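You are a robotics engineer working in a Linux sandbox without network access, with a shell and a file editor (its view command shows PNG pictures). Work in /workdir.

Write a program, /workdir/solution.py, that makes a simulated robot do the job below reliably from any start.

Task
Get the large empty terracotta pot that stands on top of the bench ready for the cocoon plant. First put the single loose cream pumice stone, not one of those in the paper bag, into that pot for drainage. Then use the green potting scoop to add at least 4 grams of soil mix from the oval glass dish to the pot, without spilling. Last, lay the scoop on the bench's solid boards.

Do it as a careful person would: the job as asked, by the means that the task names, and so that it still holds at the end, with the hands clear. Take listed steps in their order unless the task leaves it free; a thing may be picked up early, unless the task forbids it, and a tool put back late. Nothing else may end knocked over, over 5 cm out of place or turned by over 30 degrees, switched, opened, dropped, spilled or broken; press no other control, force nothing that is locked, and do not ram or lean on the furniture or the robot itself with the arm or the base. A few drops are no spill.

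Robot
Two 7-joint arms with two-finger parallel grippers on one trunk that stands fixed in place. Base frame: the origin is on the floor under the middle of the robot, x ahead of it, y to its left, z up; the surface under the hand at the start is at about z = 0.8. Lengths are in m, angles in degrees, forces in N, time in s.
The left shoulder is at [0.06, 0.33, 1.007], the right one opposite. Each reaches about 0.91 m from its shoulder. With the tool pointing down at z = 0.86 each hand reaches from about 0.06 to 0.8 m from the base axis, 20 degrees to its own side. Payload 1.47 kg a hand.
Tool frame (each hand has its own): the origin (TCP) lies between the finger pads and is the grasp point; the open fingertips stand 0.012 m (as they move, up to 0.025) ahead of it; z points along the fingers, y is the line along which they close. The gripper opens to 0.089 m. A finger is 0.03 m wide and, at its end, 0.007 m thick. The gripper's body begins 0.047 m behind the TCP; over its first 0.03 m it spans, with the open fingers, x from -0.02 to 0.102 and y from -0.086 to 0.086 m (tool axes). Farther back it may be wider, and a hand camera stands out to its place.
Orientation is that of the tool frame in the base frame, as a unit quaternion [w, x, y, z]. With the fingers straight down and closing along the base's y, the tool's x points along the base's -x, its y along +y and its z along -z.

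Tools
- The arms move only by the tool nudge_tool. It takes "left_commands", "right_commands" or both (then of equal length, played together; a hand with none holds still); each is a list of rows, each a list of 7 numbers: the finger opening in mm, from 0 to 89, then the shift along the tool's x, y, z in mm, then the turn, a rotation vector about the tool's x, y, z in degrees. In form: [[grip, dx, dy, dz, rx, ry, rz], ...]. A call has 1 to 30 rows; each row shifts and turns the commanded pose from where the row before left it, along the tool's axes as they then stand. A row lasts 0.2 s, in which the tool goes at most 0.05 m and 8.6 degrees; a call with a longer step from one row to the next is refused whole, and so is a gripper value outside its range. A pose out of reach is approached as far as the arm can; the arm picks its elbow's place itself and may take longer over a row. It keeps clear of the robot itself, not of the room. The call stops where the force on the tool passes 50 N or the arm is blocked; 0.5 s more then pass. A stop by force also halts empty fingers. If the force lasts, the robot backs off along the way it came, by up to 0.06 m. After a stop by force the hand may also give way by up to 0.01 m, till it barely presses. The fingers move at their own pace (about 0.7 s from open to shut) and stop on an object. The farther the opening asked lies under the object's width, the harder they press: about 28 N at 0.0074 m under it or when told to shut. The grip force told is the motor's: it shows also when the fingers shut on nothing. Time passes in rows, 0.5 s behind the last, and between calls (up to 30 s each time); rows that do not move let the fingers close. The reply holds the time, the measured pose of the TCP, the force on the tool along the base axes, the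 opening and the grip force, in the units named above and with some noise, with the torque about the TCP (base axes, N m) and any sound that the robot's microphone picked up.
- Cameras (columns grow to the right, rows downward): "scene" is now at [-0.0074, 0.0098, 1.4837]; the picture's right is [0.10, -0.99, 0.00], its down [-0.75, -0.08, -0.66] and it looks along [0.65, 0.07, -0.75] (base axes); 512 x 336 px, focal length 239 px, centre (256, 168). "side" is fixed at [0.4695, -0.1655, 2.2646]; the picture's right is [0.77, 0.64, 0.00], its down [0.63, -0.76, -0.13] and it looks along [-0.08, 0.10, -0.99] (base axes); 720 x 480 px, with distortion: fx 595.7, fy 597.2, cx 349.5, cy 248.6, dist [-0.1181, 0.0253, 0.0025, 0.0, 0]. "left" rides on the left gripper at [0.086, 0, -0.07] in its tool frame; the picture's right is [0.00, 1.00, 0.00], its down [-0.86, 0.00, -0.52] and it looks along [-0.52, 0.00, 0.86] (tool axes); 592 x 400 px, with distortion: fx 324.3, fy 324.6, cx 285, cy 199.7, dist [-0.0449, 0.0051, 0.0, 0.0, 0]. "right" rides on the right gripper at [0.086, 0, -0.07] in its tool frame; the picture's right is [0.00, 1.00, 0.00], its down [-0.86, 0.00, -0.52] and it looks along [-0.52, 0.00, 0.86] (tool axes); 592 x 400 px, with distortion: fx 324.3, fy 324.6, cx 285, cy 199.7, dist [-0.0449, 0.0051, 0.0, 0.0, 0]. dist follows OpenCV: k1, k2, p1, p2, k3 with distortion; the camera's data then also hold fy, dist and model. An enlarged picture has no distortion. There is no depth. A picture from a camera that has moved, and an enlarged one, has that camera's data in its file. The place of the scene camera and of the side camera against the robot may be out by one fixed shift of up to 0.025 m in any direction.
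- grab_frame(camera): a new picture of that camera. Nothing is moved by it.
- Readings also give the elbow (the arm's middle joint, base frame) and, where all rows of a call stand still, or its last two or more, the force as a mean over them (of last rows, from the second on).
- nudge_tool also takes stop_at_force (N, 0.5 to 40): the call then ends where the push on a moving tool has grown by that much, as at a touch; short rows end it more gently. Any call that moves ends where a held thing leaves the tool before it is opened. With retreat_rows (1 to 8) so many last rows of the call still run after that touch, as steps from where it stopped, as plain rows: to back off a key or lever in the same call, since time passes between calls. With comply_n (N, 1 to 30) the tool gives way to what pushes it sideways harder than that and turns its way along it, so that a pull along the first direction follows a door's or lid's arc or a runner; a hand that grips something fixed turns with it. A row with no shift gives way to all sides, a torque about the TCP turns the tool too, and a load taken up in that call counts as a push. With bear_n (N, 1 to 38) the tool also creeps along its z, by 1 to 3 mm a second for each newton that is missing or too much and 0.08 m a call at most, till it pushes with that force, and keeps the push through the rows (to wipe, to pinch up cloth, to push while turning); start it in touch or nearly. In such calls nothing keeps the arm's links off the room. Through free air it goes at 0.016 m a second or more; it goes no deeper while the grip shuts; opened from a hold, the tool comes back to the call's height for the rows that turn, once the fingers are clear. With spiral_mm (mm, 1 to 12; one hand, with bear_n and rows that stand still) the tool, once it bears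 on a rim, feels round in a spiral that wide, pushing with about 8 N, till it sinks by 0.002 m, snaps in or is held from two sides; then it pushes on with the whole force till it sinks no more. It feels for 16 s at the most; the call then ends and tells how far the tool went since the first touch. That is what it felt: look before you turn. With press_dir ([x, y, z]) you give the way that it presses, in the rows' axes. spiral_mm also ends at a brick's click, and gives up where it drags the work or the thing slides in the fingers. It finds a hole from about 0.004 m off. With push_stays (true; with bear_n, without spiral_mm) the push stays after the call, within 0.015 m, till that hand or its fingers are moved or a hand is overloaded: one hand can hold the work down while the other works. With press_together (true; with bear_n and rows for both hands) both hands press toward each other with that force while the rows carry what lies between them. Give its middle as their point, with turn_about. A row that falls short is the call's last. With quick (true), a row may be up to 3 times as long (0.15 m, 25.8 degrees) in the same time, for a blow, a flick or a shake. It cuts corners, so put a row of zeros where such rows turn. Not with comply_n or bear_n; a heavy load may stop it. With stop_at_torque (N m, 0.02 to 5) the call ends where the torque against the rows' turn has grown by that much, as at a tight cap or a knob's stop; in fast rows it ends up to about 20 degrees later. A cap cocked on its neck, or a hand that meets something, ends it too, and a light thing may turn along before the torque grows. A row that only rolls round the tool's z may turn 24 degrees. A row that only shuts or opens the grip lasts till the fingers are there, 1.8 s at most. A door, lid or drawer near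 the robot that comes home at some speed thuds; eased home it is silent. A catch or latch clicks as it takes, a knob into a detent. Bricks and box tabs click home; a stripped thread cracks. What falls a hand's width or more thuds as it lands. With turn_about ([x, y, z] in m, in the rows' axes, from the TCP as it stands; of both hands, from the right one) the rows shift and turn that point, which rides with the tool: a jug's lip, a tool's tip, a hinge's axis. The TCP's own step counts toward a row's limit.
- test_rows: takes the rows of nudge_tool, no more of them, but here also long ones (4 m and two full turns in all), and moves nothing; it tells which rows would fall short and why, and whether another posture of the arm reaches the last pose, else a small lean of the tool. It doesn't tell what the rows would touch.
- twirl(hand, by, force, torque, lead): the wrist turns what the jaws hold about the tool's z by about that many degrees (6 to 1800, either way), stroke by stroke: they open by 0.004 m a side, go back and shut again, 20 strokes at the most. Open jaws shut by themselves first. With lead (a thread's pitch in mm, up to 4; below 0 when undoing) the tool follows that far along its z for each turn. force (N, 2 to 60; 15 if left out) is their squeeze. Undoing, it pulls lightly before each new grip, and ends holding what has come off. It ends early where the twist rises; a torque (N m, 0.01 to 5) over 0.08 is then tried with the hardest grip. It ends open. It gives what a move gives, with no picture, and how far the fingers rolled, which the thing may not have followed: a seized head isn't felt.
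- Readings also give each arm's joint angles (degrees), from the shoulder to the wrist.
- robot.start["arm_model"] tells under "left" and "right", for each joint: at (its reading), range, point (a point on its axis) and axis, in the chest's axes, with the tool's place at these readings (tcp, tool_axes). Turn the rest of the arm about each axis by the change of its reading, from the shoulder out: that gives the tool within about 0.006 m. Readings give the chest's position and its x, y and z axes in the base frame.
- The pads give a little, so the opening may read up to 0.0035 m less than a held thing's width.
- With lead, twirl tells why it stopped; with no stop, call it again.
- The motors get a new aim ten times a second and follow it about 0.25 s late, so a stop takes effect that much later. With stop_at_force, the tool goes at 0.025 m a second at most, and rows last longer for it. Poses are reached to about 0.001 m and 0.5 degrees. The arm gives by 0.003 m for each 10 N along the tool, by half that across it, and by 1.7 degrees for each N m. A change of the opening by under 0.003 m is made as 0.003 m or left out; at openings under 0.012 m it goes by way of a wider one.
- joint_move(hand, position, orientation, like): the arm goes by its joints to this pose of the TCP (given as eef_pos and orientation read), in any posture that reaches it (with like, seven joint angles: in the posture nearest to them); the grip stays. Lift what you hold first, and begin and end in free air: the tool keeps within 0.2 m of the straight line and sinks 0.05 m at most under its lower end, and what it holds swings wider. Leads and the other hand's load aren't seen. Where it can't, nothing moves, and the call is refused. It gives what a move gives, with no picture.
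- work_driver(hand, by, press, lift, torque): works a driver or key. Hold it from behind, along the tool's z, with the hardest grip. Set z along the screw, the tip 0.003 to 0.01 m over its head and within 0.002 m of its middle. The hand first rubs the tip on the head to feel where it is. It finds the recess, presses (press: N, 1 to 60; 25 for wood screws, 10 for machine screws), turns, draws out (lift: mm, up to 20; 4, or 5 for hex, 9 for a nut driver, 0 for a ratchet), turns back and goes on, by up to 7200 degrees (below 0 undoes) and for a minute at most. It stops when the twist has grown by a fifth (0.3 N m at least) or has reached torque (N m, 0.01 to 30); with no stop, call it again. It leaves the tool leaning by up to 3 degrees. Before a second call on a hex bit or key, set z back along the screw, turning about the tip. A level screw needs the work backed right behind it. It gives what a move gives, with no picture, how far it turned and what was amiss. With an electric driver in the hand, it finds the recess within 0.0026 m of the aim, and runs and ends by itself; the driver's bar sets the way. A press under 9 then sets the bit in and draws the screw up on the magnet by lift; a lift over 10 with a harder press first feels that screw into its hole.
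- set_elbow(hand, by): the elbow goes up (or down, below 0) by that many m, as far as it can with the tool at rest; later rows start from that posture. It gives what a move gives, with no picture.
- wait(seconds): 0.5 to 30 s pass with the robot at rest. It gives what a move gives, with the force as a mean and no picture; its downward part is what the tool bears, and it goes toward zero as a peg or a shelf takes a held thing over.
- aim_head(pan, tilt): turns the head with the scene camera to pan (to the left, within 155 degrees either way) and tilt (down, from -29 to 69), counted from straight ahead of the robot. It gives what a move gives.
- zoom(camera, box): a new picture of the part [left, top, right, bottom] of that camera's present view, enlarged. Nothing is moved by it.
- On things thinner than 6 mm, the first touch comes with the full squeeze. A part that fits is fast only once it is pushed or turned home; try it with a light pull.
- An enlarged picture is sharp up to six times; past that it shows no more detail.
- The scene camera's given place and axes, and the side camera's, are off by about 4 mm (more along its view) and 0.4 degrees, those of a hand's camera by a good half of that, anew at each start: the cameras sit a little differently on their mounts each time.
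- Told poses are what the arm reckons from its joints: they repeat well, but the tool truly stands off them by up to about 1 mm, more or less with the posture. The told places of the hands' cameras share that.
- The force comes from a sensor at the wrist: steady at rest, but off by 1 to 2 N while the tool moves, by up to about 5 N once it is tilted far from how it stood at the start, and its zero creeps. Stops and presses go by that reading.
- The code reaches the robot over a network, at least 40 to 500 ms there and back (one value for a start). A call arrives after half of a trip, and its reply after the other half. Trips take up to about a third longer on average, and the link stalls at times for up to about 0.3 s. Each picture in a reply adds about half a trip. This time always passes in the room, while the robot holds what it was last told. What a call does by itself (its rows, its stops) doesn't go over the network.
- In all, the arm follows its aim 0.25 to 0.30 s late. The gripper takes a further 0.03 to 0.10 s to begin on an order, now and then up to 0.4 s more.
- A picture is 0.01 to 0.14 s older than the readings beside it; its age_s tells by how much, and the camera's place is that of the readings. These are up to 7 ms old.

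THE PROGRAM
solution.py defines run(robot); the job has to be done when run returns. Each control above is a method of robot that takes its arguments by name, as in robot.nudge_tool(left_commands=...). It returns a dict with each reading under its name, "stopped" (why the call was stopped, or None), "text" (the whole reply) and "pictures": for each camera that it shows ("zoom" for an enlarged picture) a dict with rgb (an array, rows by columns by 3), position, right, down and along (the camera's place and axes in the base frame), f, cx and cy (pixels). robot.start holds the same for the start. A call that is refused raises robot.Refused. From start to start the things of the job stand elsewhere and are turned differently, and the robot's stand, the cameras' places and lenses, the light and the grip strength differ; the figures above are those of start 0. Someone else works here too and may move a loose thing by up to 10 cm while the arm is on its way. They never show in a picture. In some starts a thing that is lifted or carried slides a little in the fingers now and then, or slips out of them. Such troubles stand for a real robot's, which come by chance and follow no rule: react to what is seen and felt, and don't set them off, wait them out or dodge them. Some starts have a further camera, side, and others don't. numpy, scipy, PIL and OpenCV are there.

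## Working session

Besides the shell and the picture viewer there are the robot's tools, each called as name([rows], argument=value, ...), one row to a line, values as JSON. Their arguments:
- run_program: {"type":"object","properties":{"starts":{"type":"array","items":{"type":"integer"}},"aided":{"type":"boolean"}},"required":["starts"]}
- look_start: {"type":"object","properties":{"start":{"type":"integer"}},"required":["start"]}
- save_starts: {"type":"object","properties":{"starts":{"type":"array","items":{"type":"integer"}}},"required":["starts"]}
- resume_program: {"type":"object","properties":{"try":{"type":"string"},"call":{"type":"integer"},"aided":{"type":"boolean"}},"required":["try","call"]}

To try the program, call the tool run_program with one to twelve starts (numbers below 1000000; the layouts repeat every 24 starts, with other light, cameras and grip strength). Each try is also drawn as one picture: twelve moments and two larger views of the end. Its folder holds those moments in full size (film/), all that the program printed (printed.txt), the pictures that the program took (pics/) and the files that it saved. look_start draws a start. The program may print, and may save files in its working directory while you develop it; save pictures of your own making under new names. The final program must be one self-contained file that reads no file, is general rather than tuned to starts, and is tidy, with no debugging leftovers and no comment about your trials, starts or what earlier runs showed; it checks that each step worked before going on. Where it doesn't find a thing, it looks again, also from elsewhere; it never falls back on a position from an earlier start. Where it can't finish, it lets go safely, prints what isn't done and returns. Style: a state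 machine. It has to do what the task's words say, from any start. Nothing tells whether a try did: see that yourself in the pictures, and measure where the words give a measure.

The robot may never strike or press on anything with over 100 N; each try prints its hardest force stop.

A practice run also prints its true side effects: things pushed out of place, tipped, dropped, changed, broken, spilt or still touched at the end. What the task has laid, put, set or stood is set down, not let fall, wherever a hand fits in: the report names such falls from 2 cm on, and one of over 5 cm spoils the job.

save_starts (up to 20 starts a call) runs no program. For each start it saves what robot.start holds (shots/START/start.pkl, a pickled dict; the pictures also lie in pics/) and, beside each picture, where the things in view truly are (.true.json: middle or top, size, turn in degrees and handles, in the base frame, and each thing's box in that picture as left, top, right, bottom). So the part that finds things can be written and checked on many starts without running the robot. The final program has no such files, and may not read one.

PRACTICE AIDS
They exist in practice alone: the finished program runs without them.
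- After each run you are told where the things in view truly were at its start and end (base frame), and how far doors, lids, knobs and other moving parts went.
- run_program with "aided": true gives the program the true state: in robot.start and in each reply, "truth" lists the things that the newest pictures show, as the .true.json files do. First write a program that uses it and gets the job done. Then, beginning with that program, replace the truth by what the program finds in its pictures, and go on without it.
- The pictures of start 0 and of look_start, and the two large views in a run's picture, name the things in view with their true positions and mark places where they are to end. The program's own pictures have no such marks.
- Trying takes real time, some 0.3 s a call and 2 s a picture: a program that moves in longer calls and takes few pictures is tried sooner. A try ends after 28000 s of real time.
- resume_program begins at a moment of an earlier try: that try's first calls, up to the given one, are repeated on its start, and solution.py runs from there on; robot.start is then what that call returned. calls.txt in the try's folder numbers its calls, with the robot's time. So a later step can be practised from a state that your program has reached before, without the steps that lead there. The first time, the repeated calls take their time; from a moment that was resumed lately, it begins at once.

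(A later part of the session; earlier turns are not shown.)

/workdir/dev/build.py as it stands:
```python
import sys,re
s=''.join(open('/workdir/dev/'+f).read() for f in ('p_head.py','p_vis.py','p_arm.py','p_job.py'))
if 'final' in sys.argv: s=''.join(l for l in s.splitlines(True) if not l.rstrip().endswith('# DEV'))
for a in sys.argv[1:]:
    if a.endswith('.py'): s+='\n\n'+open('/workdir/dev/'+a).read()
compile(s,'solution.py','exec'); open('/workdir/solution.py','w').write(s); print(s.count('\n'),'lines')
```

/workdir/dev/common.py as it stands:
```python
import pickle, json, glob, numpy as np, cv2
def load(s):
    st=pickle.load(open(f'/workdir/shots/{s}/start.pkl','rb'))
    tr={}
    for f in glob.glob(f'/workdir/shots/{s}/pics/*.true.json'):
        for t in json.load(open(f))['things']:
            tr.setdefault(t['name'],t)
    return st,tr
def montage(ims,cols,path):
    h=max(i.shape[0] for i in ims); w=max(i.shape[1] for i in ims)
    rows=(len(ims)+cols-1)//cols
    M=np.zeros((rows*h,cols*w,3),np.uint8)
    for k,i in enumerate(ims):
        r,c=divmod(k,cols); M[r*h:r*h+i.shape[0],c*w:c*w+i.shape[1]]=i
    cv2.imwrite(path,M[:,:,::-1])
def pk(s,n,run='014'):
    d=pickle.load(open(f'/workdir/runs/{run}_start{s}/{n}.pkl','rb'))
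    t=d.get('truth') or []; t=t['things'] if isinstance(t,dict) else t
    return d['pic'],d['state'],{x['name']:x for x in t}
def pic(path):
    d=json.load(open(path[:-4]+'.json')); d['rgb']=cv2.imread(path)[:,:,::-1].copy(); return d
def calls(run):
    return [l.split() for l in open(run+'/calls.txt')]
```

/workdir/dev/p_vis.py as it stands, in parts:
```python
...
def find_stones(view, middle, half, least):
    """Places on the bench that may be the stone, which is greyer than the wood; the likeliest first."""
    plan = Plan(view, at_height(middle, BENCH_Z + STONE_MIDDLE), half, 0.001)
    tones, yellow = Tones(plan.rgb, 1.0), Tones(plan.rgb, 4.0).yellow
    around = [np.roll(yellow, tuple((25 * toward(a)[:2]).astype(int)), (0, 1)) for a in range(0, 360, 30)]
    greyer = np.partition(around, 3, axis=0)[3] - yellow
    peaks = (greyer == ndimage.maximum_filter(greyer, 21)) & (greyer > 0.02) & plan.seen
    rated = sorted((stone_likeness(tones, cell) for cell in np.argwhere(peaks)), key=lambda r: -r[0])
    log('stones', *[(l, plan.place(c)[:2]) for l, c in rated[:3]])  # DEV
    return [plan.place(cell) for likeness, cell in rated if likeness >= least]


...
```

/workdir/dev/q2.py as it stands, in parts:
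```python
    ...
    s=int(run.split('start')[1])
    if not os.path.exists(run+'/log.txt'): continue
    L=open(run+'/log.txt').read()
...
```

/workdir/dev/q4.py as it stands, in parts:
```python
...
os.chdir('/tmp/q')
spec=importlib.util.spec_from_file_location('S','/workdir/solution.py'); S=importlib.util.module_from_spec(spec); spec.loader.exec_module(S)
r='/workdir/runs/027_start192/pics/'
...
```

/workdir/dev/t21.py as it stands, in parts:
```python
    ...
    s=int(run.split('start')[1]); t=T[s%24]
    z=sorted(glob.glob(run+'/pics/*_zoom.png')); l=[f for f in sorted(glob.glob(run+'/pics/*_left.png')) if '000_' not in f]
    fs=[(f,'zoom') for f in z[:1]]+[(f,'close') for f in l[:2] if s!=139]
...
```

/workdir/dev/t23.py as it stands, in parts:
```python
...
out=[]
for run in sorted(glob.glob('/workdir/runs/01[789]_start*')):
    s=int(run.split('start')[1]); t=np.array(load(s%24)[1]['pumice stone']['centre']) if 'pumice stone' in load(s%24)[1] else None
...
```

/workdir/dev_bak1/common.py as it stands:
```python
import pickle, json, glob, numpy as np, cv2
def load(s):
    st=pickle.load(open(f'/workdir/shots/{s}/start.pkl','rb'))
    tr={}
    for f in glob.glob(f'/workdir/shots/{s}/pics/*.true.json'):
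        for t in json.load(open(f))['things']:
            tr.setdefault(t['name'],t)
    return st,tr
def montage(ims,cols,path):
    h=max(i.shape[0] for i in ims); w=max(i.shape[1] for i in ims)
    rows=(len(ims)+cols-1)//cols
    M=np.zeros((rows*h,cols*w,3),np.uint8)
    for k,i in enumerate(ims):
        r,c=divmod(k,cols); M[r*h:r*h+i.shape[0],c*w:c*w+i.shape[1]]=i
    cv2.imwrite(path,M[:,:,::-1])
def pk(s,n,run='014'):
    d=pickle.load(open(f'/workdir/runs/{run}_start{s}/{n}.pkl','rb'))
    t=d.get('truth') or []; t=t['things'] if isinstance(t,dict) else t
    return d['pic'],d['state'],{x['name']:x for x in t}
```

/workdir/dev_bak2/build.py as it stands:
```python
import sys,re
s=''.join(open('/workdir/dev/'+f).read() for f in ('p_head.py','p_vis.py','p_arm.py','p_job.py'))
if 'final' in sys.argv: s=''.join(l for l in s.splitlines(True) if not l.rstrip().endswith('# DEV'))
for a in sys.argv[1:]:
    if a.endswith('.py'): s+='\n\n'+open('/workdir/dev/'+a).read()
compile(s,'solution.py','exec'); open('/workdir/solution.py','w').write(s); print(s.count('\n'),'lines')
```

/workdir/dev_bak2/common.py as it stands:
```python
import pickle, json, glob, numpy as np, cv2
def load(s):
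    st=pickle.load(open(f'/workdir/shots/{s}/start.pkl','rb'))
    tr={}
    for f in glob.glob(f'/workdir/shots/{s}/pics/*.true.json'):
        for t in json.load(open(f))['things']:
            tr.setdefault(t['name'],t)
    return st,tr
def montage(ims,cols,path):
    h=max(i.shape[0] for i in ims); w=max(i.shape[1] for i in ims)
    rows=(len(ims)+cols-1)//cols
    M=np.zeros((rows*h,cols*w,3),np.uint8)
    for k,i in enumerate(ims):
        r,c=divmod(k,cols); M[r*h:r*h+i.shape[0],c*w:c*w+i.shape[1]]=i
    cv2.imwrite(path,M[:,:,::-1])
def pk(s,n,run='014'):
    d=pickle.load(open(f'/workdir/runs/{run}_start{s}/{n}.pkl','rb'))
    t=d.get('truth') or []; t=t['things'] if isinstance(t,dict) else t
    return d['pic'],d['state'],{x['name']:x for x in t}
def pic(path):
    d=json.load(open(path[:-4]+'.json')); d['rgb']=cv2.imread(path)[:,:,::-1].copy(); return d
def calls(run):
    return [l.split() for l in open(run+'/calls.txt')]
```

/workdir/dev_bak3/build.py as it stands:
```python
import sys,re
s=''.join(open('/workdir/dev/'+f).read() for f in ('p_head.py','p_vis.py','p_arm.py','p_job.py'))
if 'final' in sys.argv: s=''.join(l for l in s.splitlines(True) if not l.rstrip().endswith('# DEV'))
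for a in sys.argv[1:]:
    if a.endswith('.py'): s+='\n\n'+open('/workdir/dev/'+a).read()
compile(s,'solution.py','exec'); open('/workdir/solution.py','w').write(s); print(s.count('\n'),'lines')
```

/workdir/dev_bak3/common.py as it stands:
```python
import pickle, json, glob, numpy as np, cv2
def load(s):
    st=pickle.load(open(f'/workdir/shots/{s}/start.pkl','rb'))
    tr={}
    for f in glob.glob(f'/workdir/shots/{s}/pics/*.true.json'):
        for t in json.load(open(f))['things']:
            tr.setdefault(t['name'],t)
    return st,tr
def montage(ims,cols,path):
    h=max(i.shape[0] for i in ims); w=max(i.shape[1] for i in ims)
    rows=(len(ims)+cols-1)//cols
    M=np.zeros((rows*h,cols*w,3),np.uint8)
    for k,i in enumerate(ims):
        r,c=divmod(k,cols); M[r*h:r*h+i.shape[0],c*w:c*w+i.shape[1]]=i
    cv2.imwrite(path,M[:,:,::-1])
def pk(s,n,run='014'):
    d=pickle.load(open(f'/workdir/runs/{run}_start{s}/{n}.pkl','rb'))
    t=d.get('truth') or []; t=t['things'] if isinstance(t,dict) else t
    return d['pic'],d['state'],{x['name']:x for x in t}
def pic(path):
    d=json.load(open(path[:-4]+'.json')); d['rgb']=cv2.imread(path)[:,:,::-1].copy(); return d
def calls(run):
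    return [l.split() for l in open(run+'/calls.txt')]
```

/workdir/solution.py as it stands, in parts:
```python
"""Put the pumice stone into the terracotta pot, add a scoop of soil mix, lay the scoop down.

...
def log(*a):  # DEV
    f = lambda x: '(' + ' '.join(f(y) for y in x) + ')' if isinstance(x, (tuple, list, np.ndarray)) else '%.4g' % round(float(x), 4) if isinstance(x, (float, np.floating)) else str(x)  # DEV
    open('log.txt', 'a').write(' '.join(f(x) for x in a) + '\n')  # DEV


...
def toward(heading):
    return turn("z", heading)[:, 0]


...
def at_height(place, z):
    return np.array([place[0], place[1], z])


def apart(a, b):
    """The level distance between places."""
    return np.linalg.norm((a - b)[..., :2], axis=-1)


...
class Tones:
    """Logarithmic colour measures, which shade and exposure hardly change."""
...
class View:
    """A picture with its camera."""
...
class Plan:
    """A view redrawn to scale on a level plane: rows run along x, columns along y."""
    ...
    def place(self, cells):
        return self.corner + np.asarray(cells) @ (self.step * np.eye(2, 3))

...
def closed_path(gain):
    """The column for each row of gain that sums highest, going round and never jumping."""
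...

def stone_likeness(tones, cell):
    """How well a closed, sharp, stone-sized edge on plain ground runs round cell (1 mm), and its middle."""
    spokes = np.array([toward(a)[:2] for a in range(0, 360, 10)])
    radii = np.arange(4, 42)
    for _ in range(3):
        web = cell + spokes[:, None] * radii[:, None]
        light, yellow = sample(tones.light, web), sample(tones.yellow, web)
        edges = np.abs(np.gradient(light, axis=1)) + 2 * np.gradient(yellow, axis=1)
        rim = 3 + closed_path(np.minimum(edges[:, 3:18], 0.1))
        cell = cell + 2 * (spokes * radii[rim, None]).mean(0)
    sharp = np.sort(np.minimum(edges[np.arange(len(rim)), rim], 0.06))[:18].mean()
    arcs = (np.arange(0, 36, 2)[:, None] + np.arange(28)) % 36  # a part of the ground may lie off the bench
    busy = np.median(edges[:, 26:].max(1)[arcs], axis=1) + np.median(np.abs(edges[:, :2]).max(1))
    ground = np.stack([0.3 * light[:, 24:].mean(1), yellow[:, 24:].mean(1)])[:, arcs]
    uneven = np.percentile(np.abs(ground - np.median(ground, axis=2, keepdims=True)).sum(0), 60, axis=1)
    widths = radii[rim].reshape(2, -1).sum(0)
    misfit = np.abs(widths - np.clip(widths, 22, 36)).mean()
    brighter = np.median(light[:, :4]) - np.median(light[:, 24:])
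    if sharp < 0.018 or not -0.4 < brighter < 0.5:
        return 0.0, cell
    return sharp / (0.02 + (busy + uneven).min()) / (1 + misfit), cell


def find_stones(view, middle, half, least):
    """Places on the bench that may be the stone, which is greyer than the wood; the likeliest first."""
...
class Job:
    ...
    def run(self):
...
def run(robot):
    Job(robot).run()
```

View /tmp/q/m.png

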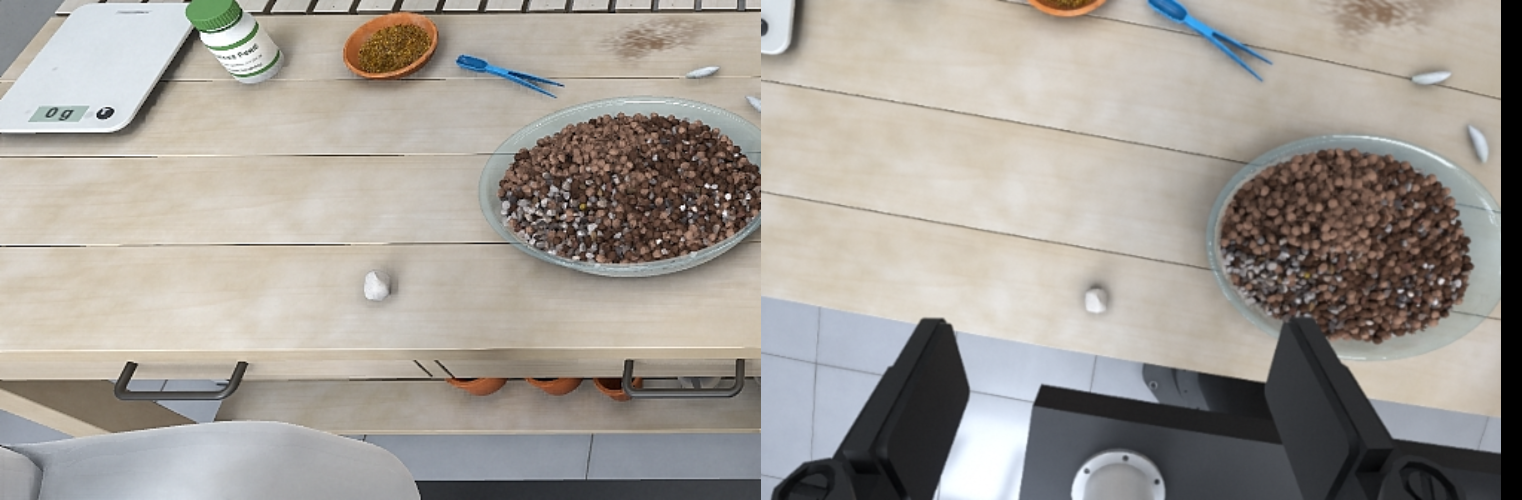

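```bash
cd /workdir/dev; cat > q6.py <<'E'
import sys,os,glob,json,importlib.util,pickle,types
from common import *
os.chdir('/tmp/q')
src=open('/workdir/solution.py').read().replace("    if sharp < 0.018 or","    DBG.append((cell,sharp,brighter,busy.min(),uneven.min(),misfit,radii[rim]))\n    if sharp < 0.018 or")
S=types.ModuleType('S'); S.DBG=[]; exec(src,S.__dict__)
r='/workdir/runs/028_start319/pics/'
true=np.array([0.337,0.402,0.811])
ims=[]
for n,sh in (('011_zoom',[-0.0006,-0.0065,0]),('032_left',[0,0,0]),('037_left',[0,0,0])):
    v=S.View(pic(r+n+'.png')); v.eye+=sh; S.DBG.clear()
    S.find_stones(v,true,0.06,0.1)
    plan=S.Plan(v,true,0.06,0.001)
    for d in S.DBG: print(n,np.round(d[0],1),np.round(d[1:6],3),d[6])
    t=S.Tones(plan.rgb,1.0)
    g=lambda a,k: np.repeat(np.clip(128+k*(a-np.median(a)),0,255)[...,None],3,2)
    ims+= [cv2.resize(x.astype(np.uint8),None,fx=3,fy=3,interpolation=0) for x in (plan.rgb,g(t.light,400),g(t.yellow,800))]
montage(ims,3,'/tmp/q/m.png')
E
python q6.py
```

```text
011_zoom [17.6 22.1] [0.006 0.035 0.007 0.015 2.556] [ 8  8  8  9 10 11 12 13 12 11 10  9  9 10  9  9  9  9  9  9  9  9 10 10
 11 10  9 10 11 11 12 11 10  9  8  8]
011_zoom [13.7 82.6] [0.008 0.026 0.01  0.019 1.389] [ 9  9  9  9  9 10 11 12 13 12 13 13 14 13 12 11 10  9  8  8  9 10 11 12
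 12 11 12 13 13 12 11 12 12 11 10  9]
011_zoom [59.1 72.5] [0.039 0.171 0.031 0.032 5.056] [10 11 12 11 10  9  8  7  7  7  7  7  7  7  8  9 10 11 11 10  9  8  7  7
  8  9  9  9  8  7  7  7  7  7  8  9]
011_zoom [66.9 25.1] [0.008 0.047 0.013 0.019 0.   ] [11 12 13 14 15 16 17 18 19 20 21 21 21 20 21 21 21 21 20 19 18 17 16 16
 15 14 13 13 12 13 14 15 14 13 12 11]
032_left [23.1 86.6] [0.01  0.03  0.008 0.022 0.167] [11 11 11 11 12 11 11 12 13 12 11 12 13 14 15 16 15 14 13 13 12 11 10  9
 10 11 12 13 14 14 13 14 14 13 12 11]
032_left [56.3 64.6] [0.057 0.123 0.014 0.024 2.556] [11 12 13 14 13 12 11 10  9  8  8  8  8  9  9 10 10 10 10 10 10 11 12 12
 13 12 11 10  9  8  7  7  7  8  9 10]
037_left [-0.6  2.3] [ 1.000e-03 -1.000e-03  1.000e-02  4.800e-02  6.667e+00] [ 7  7  7  7  7  7  7  8  9  9  9 10 11 10  9  8  7  7  7  7  7  7  7  7
  7  7  7  8  9  8  7  7  7  7  7  7]
037_left [-3.1 32.8] [0.018 0.071 0.04  0.049 6.389] [ 7  7  7  7  7  8  9  8  7  7  7  7  7  7  8  9 10  9 10 11 10  9  8  7
  7  7  7  7  7  8  9  8  7  7  7  7]
037_left [-8.9 82.4] [ 0.008 -0.014  0.006  0.062  0.   ] [ 9  9  9 10 11 12 13 14 15 15 15 16 17 18 17 16 17 16 15 15 14 13 12 11
 10  9  9  9  9  9 10 11 12 11 10  9]
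037_left [ -4.3 114.2] [ 0.01  -0.029  0.006  0.013  5.278] [ 7  7  7  7  8  9 10 11 10  9  8  7  7  7  7  8  9  8  9 10 11 12 11 10
  9  8  7  7  7  8  8  9  8  7  7  7]
037_left [26.2 81.5] [0.01  0.038 0.011 0.031 0.   ] [11 11 11 12 13 13 12 13 12 12 11 11 11 12 13 14 14 13 13 14 13 12 11 10
 11 12 13 13 14 15 16 15 14 13 12 11]
037_left [58.7 59.8] [ 0.057 -0.059  0.013  0.023  0.   ] [12 12 11 12 13 13 13 14 13 12 12 12 12 13 13 13 13 13 13 13 13 13 14 14
 15 15 15 16 16 17 17 16 15 14 14 13]
```

View /tmp/q/m.png

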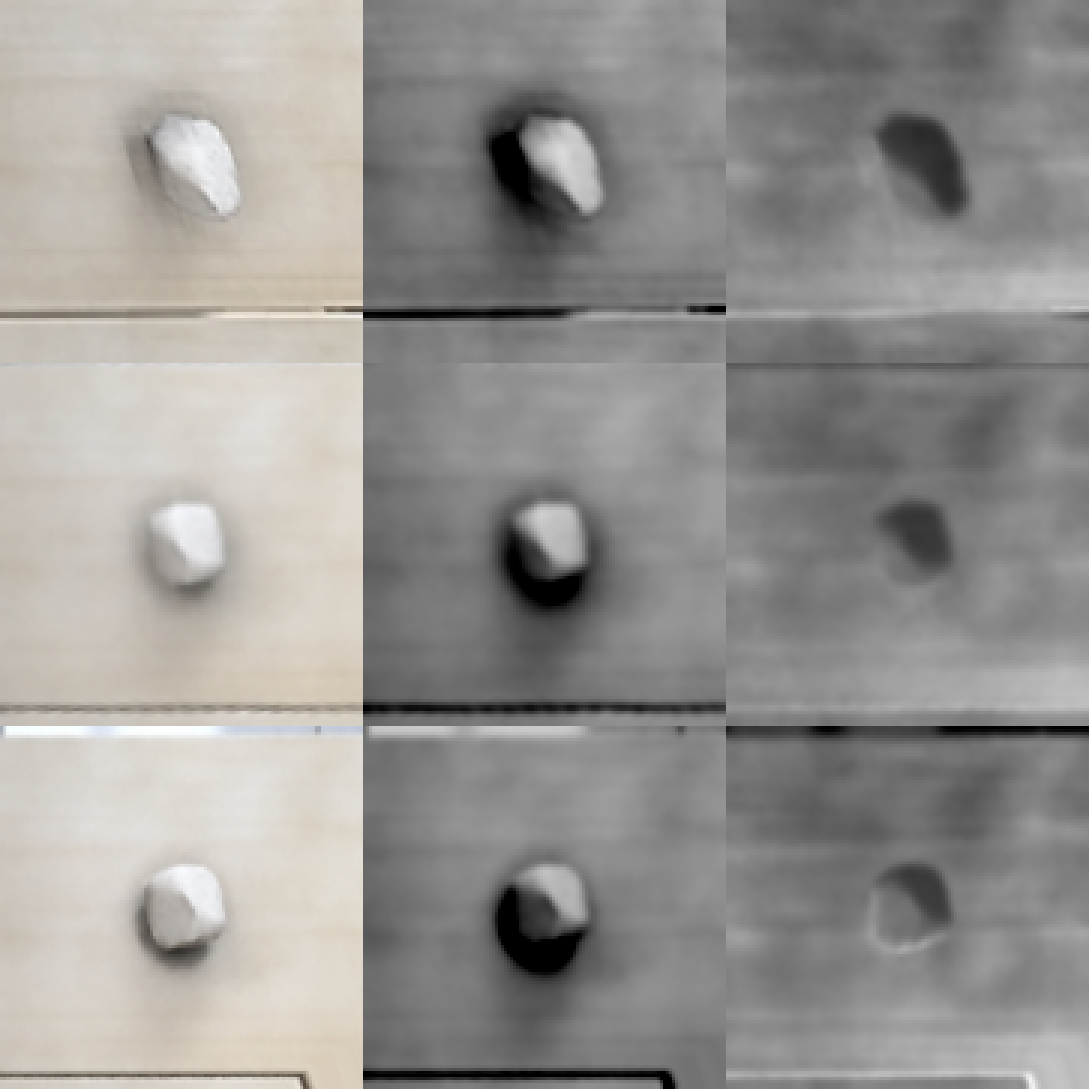

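```bash
cd /workdir/dev; cat > q7.py <<'E'
import sys,os,glob,json,pickle,types,re
from common import *
from multiprocessing import Pool
os.chdir('/tmp/q')
src=open('/workdir/solution.py').read()
def mod(s):
    S=types.ModuleType('S'); exec(s,S.__dict__); S.log=lambda *a:None; return S
new=src.replace("def stone_likeness(tones, cell):","def stone_likeness(tones, cell, inner):").replace("rim = 3 + closed_path(np.minimum(edges[:, 3:18], 0.1))","rim = inner + closed_path(np.minimum(edges[:, inner:18], 0.1))")
S=mod(new)
truth={s:np.array(load(s)[1]['pumice stone']['centre']) for s in range(24)}
def scores(v,middle,half):
    plan=S.Plan(v,S.at_height(middle,S.BENCH_Z+S.STONE_MIDDLE),half,0.001)
    tones,yellow=S.Tones(plan.rgb,1.0),S.Tones(plan.rgb,4.0).yellow
    around=[np.roll(yellow,tuple((25*S.toward(a)[:2]).astype(int)),(0,1)) for a in range(0,360,30)]
    greyer=np.partition(around,3,axis=0)[3]-yellow
    peaks=(greyer==S.ndimage.maximum_filter(greyer,21))&(greyer>0.02)&plan.seen
    return {i:[(lambda r:(r[0],plan.place(r[1])))(S.stone_likeness(tones,c,i)) for c in np.argwhere(peaks)] for i in (3,5,6,7)}
def job(run):
    s=int(run.split('start')[1])
    if not os.path.exists(run+'/log.txt'): return []
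    L=open(run+'/log.txt').read()
    sh=[l for l in L.split('\n') if l.startswith('shift')]
    if not sh: return []
    sh=np.array([float(x) for x in sh[0].split('(')[1].strip(')').split()])
    t=truth[s%24]; out=[]
    z=sorted(glob.glob(run+'/pics/*_zoom.png'))
    if not z: return []
    v=S.View(pic(z[0])); v.eye+=sh
    out.append(('zoom',s,t,scores(v,S.WORK_MIDDLE+[0,0.42,0],(0.25,0.28))))
    k=0
    for f in sorted(glob.glob(run+'/pics/*_left.png'))[1:]:
        v=S.View(pic(f))
        if S.apart(v.eye,t)<0.13 and v.eye[2]<1.1 and k<2:
            out.append((('high','low')[int(v.eye[2]<1.01)],s,t,scores(v,t,0.15))); k+=1
    return out
runs=sorted(glob.glob('/workdir/runs/01[789]_start*')+glob.glob('/workdir/runs/02[258]_start*')+glob.glob('/workdir/runs/029_start*'))
with Pool(os.cpu_count()) as p: res=sum(p.map(job,runs),[])
pickle.dump(res,open('/tmp/q/stones.pkl','wb')); print(len(res))
E
nproc; time python q7.py
cat > q8.py <<'E'
import pickle,numpy as np
res=pickle.load(open('/tmp/q/stones.pkl','rb'))
for kind in ('zoom','high','low'):
    for inn in ((3,),(5,),(6,),(7,),(3,6),(3,7)):
        T=[];F=[];E=[]
        for k,s,t,sc in res:
            if k!=kind: continue
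            c=sum((sc[i] for i in inn),[])
            tr=[(l,np.linalg.norm((p-t)[:2])) for l,p in c if np.linalg.norm((p-t)[:2])<0.018]
            fa=[l for l,p in c if np.linalg.norm((p-t)[:2])>=0.03]
            T.append(max(tr,default=(0,0))[0]); E.append(max(tr,default=(0,0))[1]); F.append(max(fa,default=0))
        T,F,E=map(np.array,(T,F,E))
        print(kind,inn,len(T),'true low',np.round(np.sort(T)[:5],2),'false high',np.round(np.sort(F)[::-1][:5],2),'wrong first',(F>T).sum(),'err mm %.1f %.1f'%(1e3*E.mean(),1e3*E.max()))
E
python q8.py
```

```text
2
169
zoom (3,) 57 true low [0.08 0.12 0.44 0.48 0.49] false high [0.61 0.53 0.5  0.49 0.48] wrong first 2 err mm 5.9 13.7
zoom (5,) 57 true low [0.25 0.48 0.48 0.5  0.51] false high [0.59 0.53 0.48 0.47 0.47] wrong first 1 err mm 5.8 13.7
zoom (6,) 57 true low [0.08 0.25 0.47 0.52 0.52] false high [0.59 0.57 0.57 0.57 0.55] wrong first 2 err mm 5.9 13.7
zoom (7,) 57 true low [0.08 0.25 0.54 0.55 0.57] false high [0.65 0.61 0.58 0.56 0.55] wrong first 2 err mm 5.9 13.7
zoom (3, 6) 57 true low [0.52 0.54 0.55 0.57 0.57] false high [0.61 0.59 0.57 0.57 0.55] wrong first 0 err mm 5.8 13.7
zoom (3, 7) 57 true low [0.57 0.64 0.65 0.66 0.66] false high [0.65 0.61 0.61 0.58 0.56] wrong first 0 err mm 5.8 13.7
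high (3,) 58 true low [0.65 0.67 0.68 0.71 0.75] false high [0.34 0.33 0.32 0.3  0.3 ] wrong first 0 err mm 2.0 5.9
high (5,) 58 true low [0.47 0.65 0.67 0.71 0.75] false high [0.34 0.33 0.3  0.28 0.27] wrong first 0 err mm 1.9 5.6
high (6,) 58 true low [0.47 0.65 0.67 0.71 0.75] false high [0.33 0.32 0.32 0.3  0.3 ] wrong first 0 err mm 1.9 5.6
high (7,) 58 true low [0.48 0.65 0.72 0.74 0.75] false high [0.36 0.33 0.33 0.33 0.32] wrong first 0 err mm 1.9 5.6
high (3, 6) 58 true low [0.65 0.67 0.68 0.71 0.75] false high [0.34 0.33 0.32 0.32 0.32] wrong first 0 err mm 2.0 5.9
high (3, 7) 58 true low [0.65 0.68 0.72 0.75 0.75] false high [0.36 0.34 0.33 0.33 0.33] wrong first 0 err mm 2.0 5.9
low (3,) 54 true low [0.45 0.47 0.54 0.6  0.61] false high [0.36 0.34 0.3  0.29 0.29] wrong first 0 err mm 2.1 5.5
low (5,) 54 true low [0.42 0.47 0.54 0.6  0.61] false high [0.36 0.34 0.3  0.29 0.28] wrong first 0 err mm 2.1 5.7
low (6,) 54 true low [0.42 0.47 0.54 0.6  0.61] false high [0.38 0.34 0.3  0.3  0.29] wrong first 0 err mm 2.1 5.6
low (7,) 54 true low [0.39 0.47 0.56 0.6  0.61] false high [0.38 0.34 0.32 0.31 0.31] wrong first 0 err mm 2.1 5.9
low (3, 6) 54 true low [0.45 0.47 0.54 0.6  0.61] false high [0.38 0.34 0.3  0.3  0.29] wrong first 0 err mm 2.1 5.5
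low (3, 7) 54 true low [0.45 0.47 0.56 0.6  0.61] false high [0.38 0.34 0.32 0.31 0.31] wrong first 0 err mm 2.1 5.9
real	0m46.197s
user	1m20.910s
sys	0m0.876s
```

```bash
cd /workdir/dev; python - <<'E'
s=open('p_vis.py').read()
s=s.replace('''def stone_likeness(tones, cell):
    """How well a closed, sharp, stone-sized edge on plain ground runs round cell (1 mm), and its middle."""
''','''def stone_likeness(tones, cell, inner):
    """How well a closed, sharp, stone-sized edge on plain ground runs round cell (1 mm), and its middle.
    The edge is sought from the inner-th radius on: farther out, it cannot be that of one lit facet."""
''')
s=s.replace("rim = 3 + closed_path(np.minimum(edges[:, 3:18], 0.1))","rim = inner + closed_path(np.minimum(edges[:, inner:18], 0.1))")
s=s.replace("    rated = sorted((stone_likeness(tones, cell) for cell in np.argwhere(peaks)), key=lambda r: -r[0])\n",
"    rated = [stone_likeness(tones, cell, inner) for cell, inner in product(np.argwhere(peaks), (3, 7))]\n    rated.sort(key=lambda rating: -rating[0])\n")
open('p_vis.py','w').write(s)
E
python build.py
```

```text
1248 lines
```

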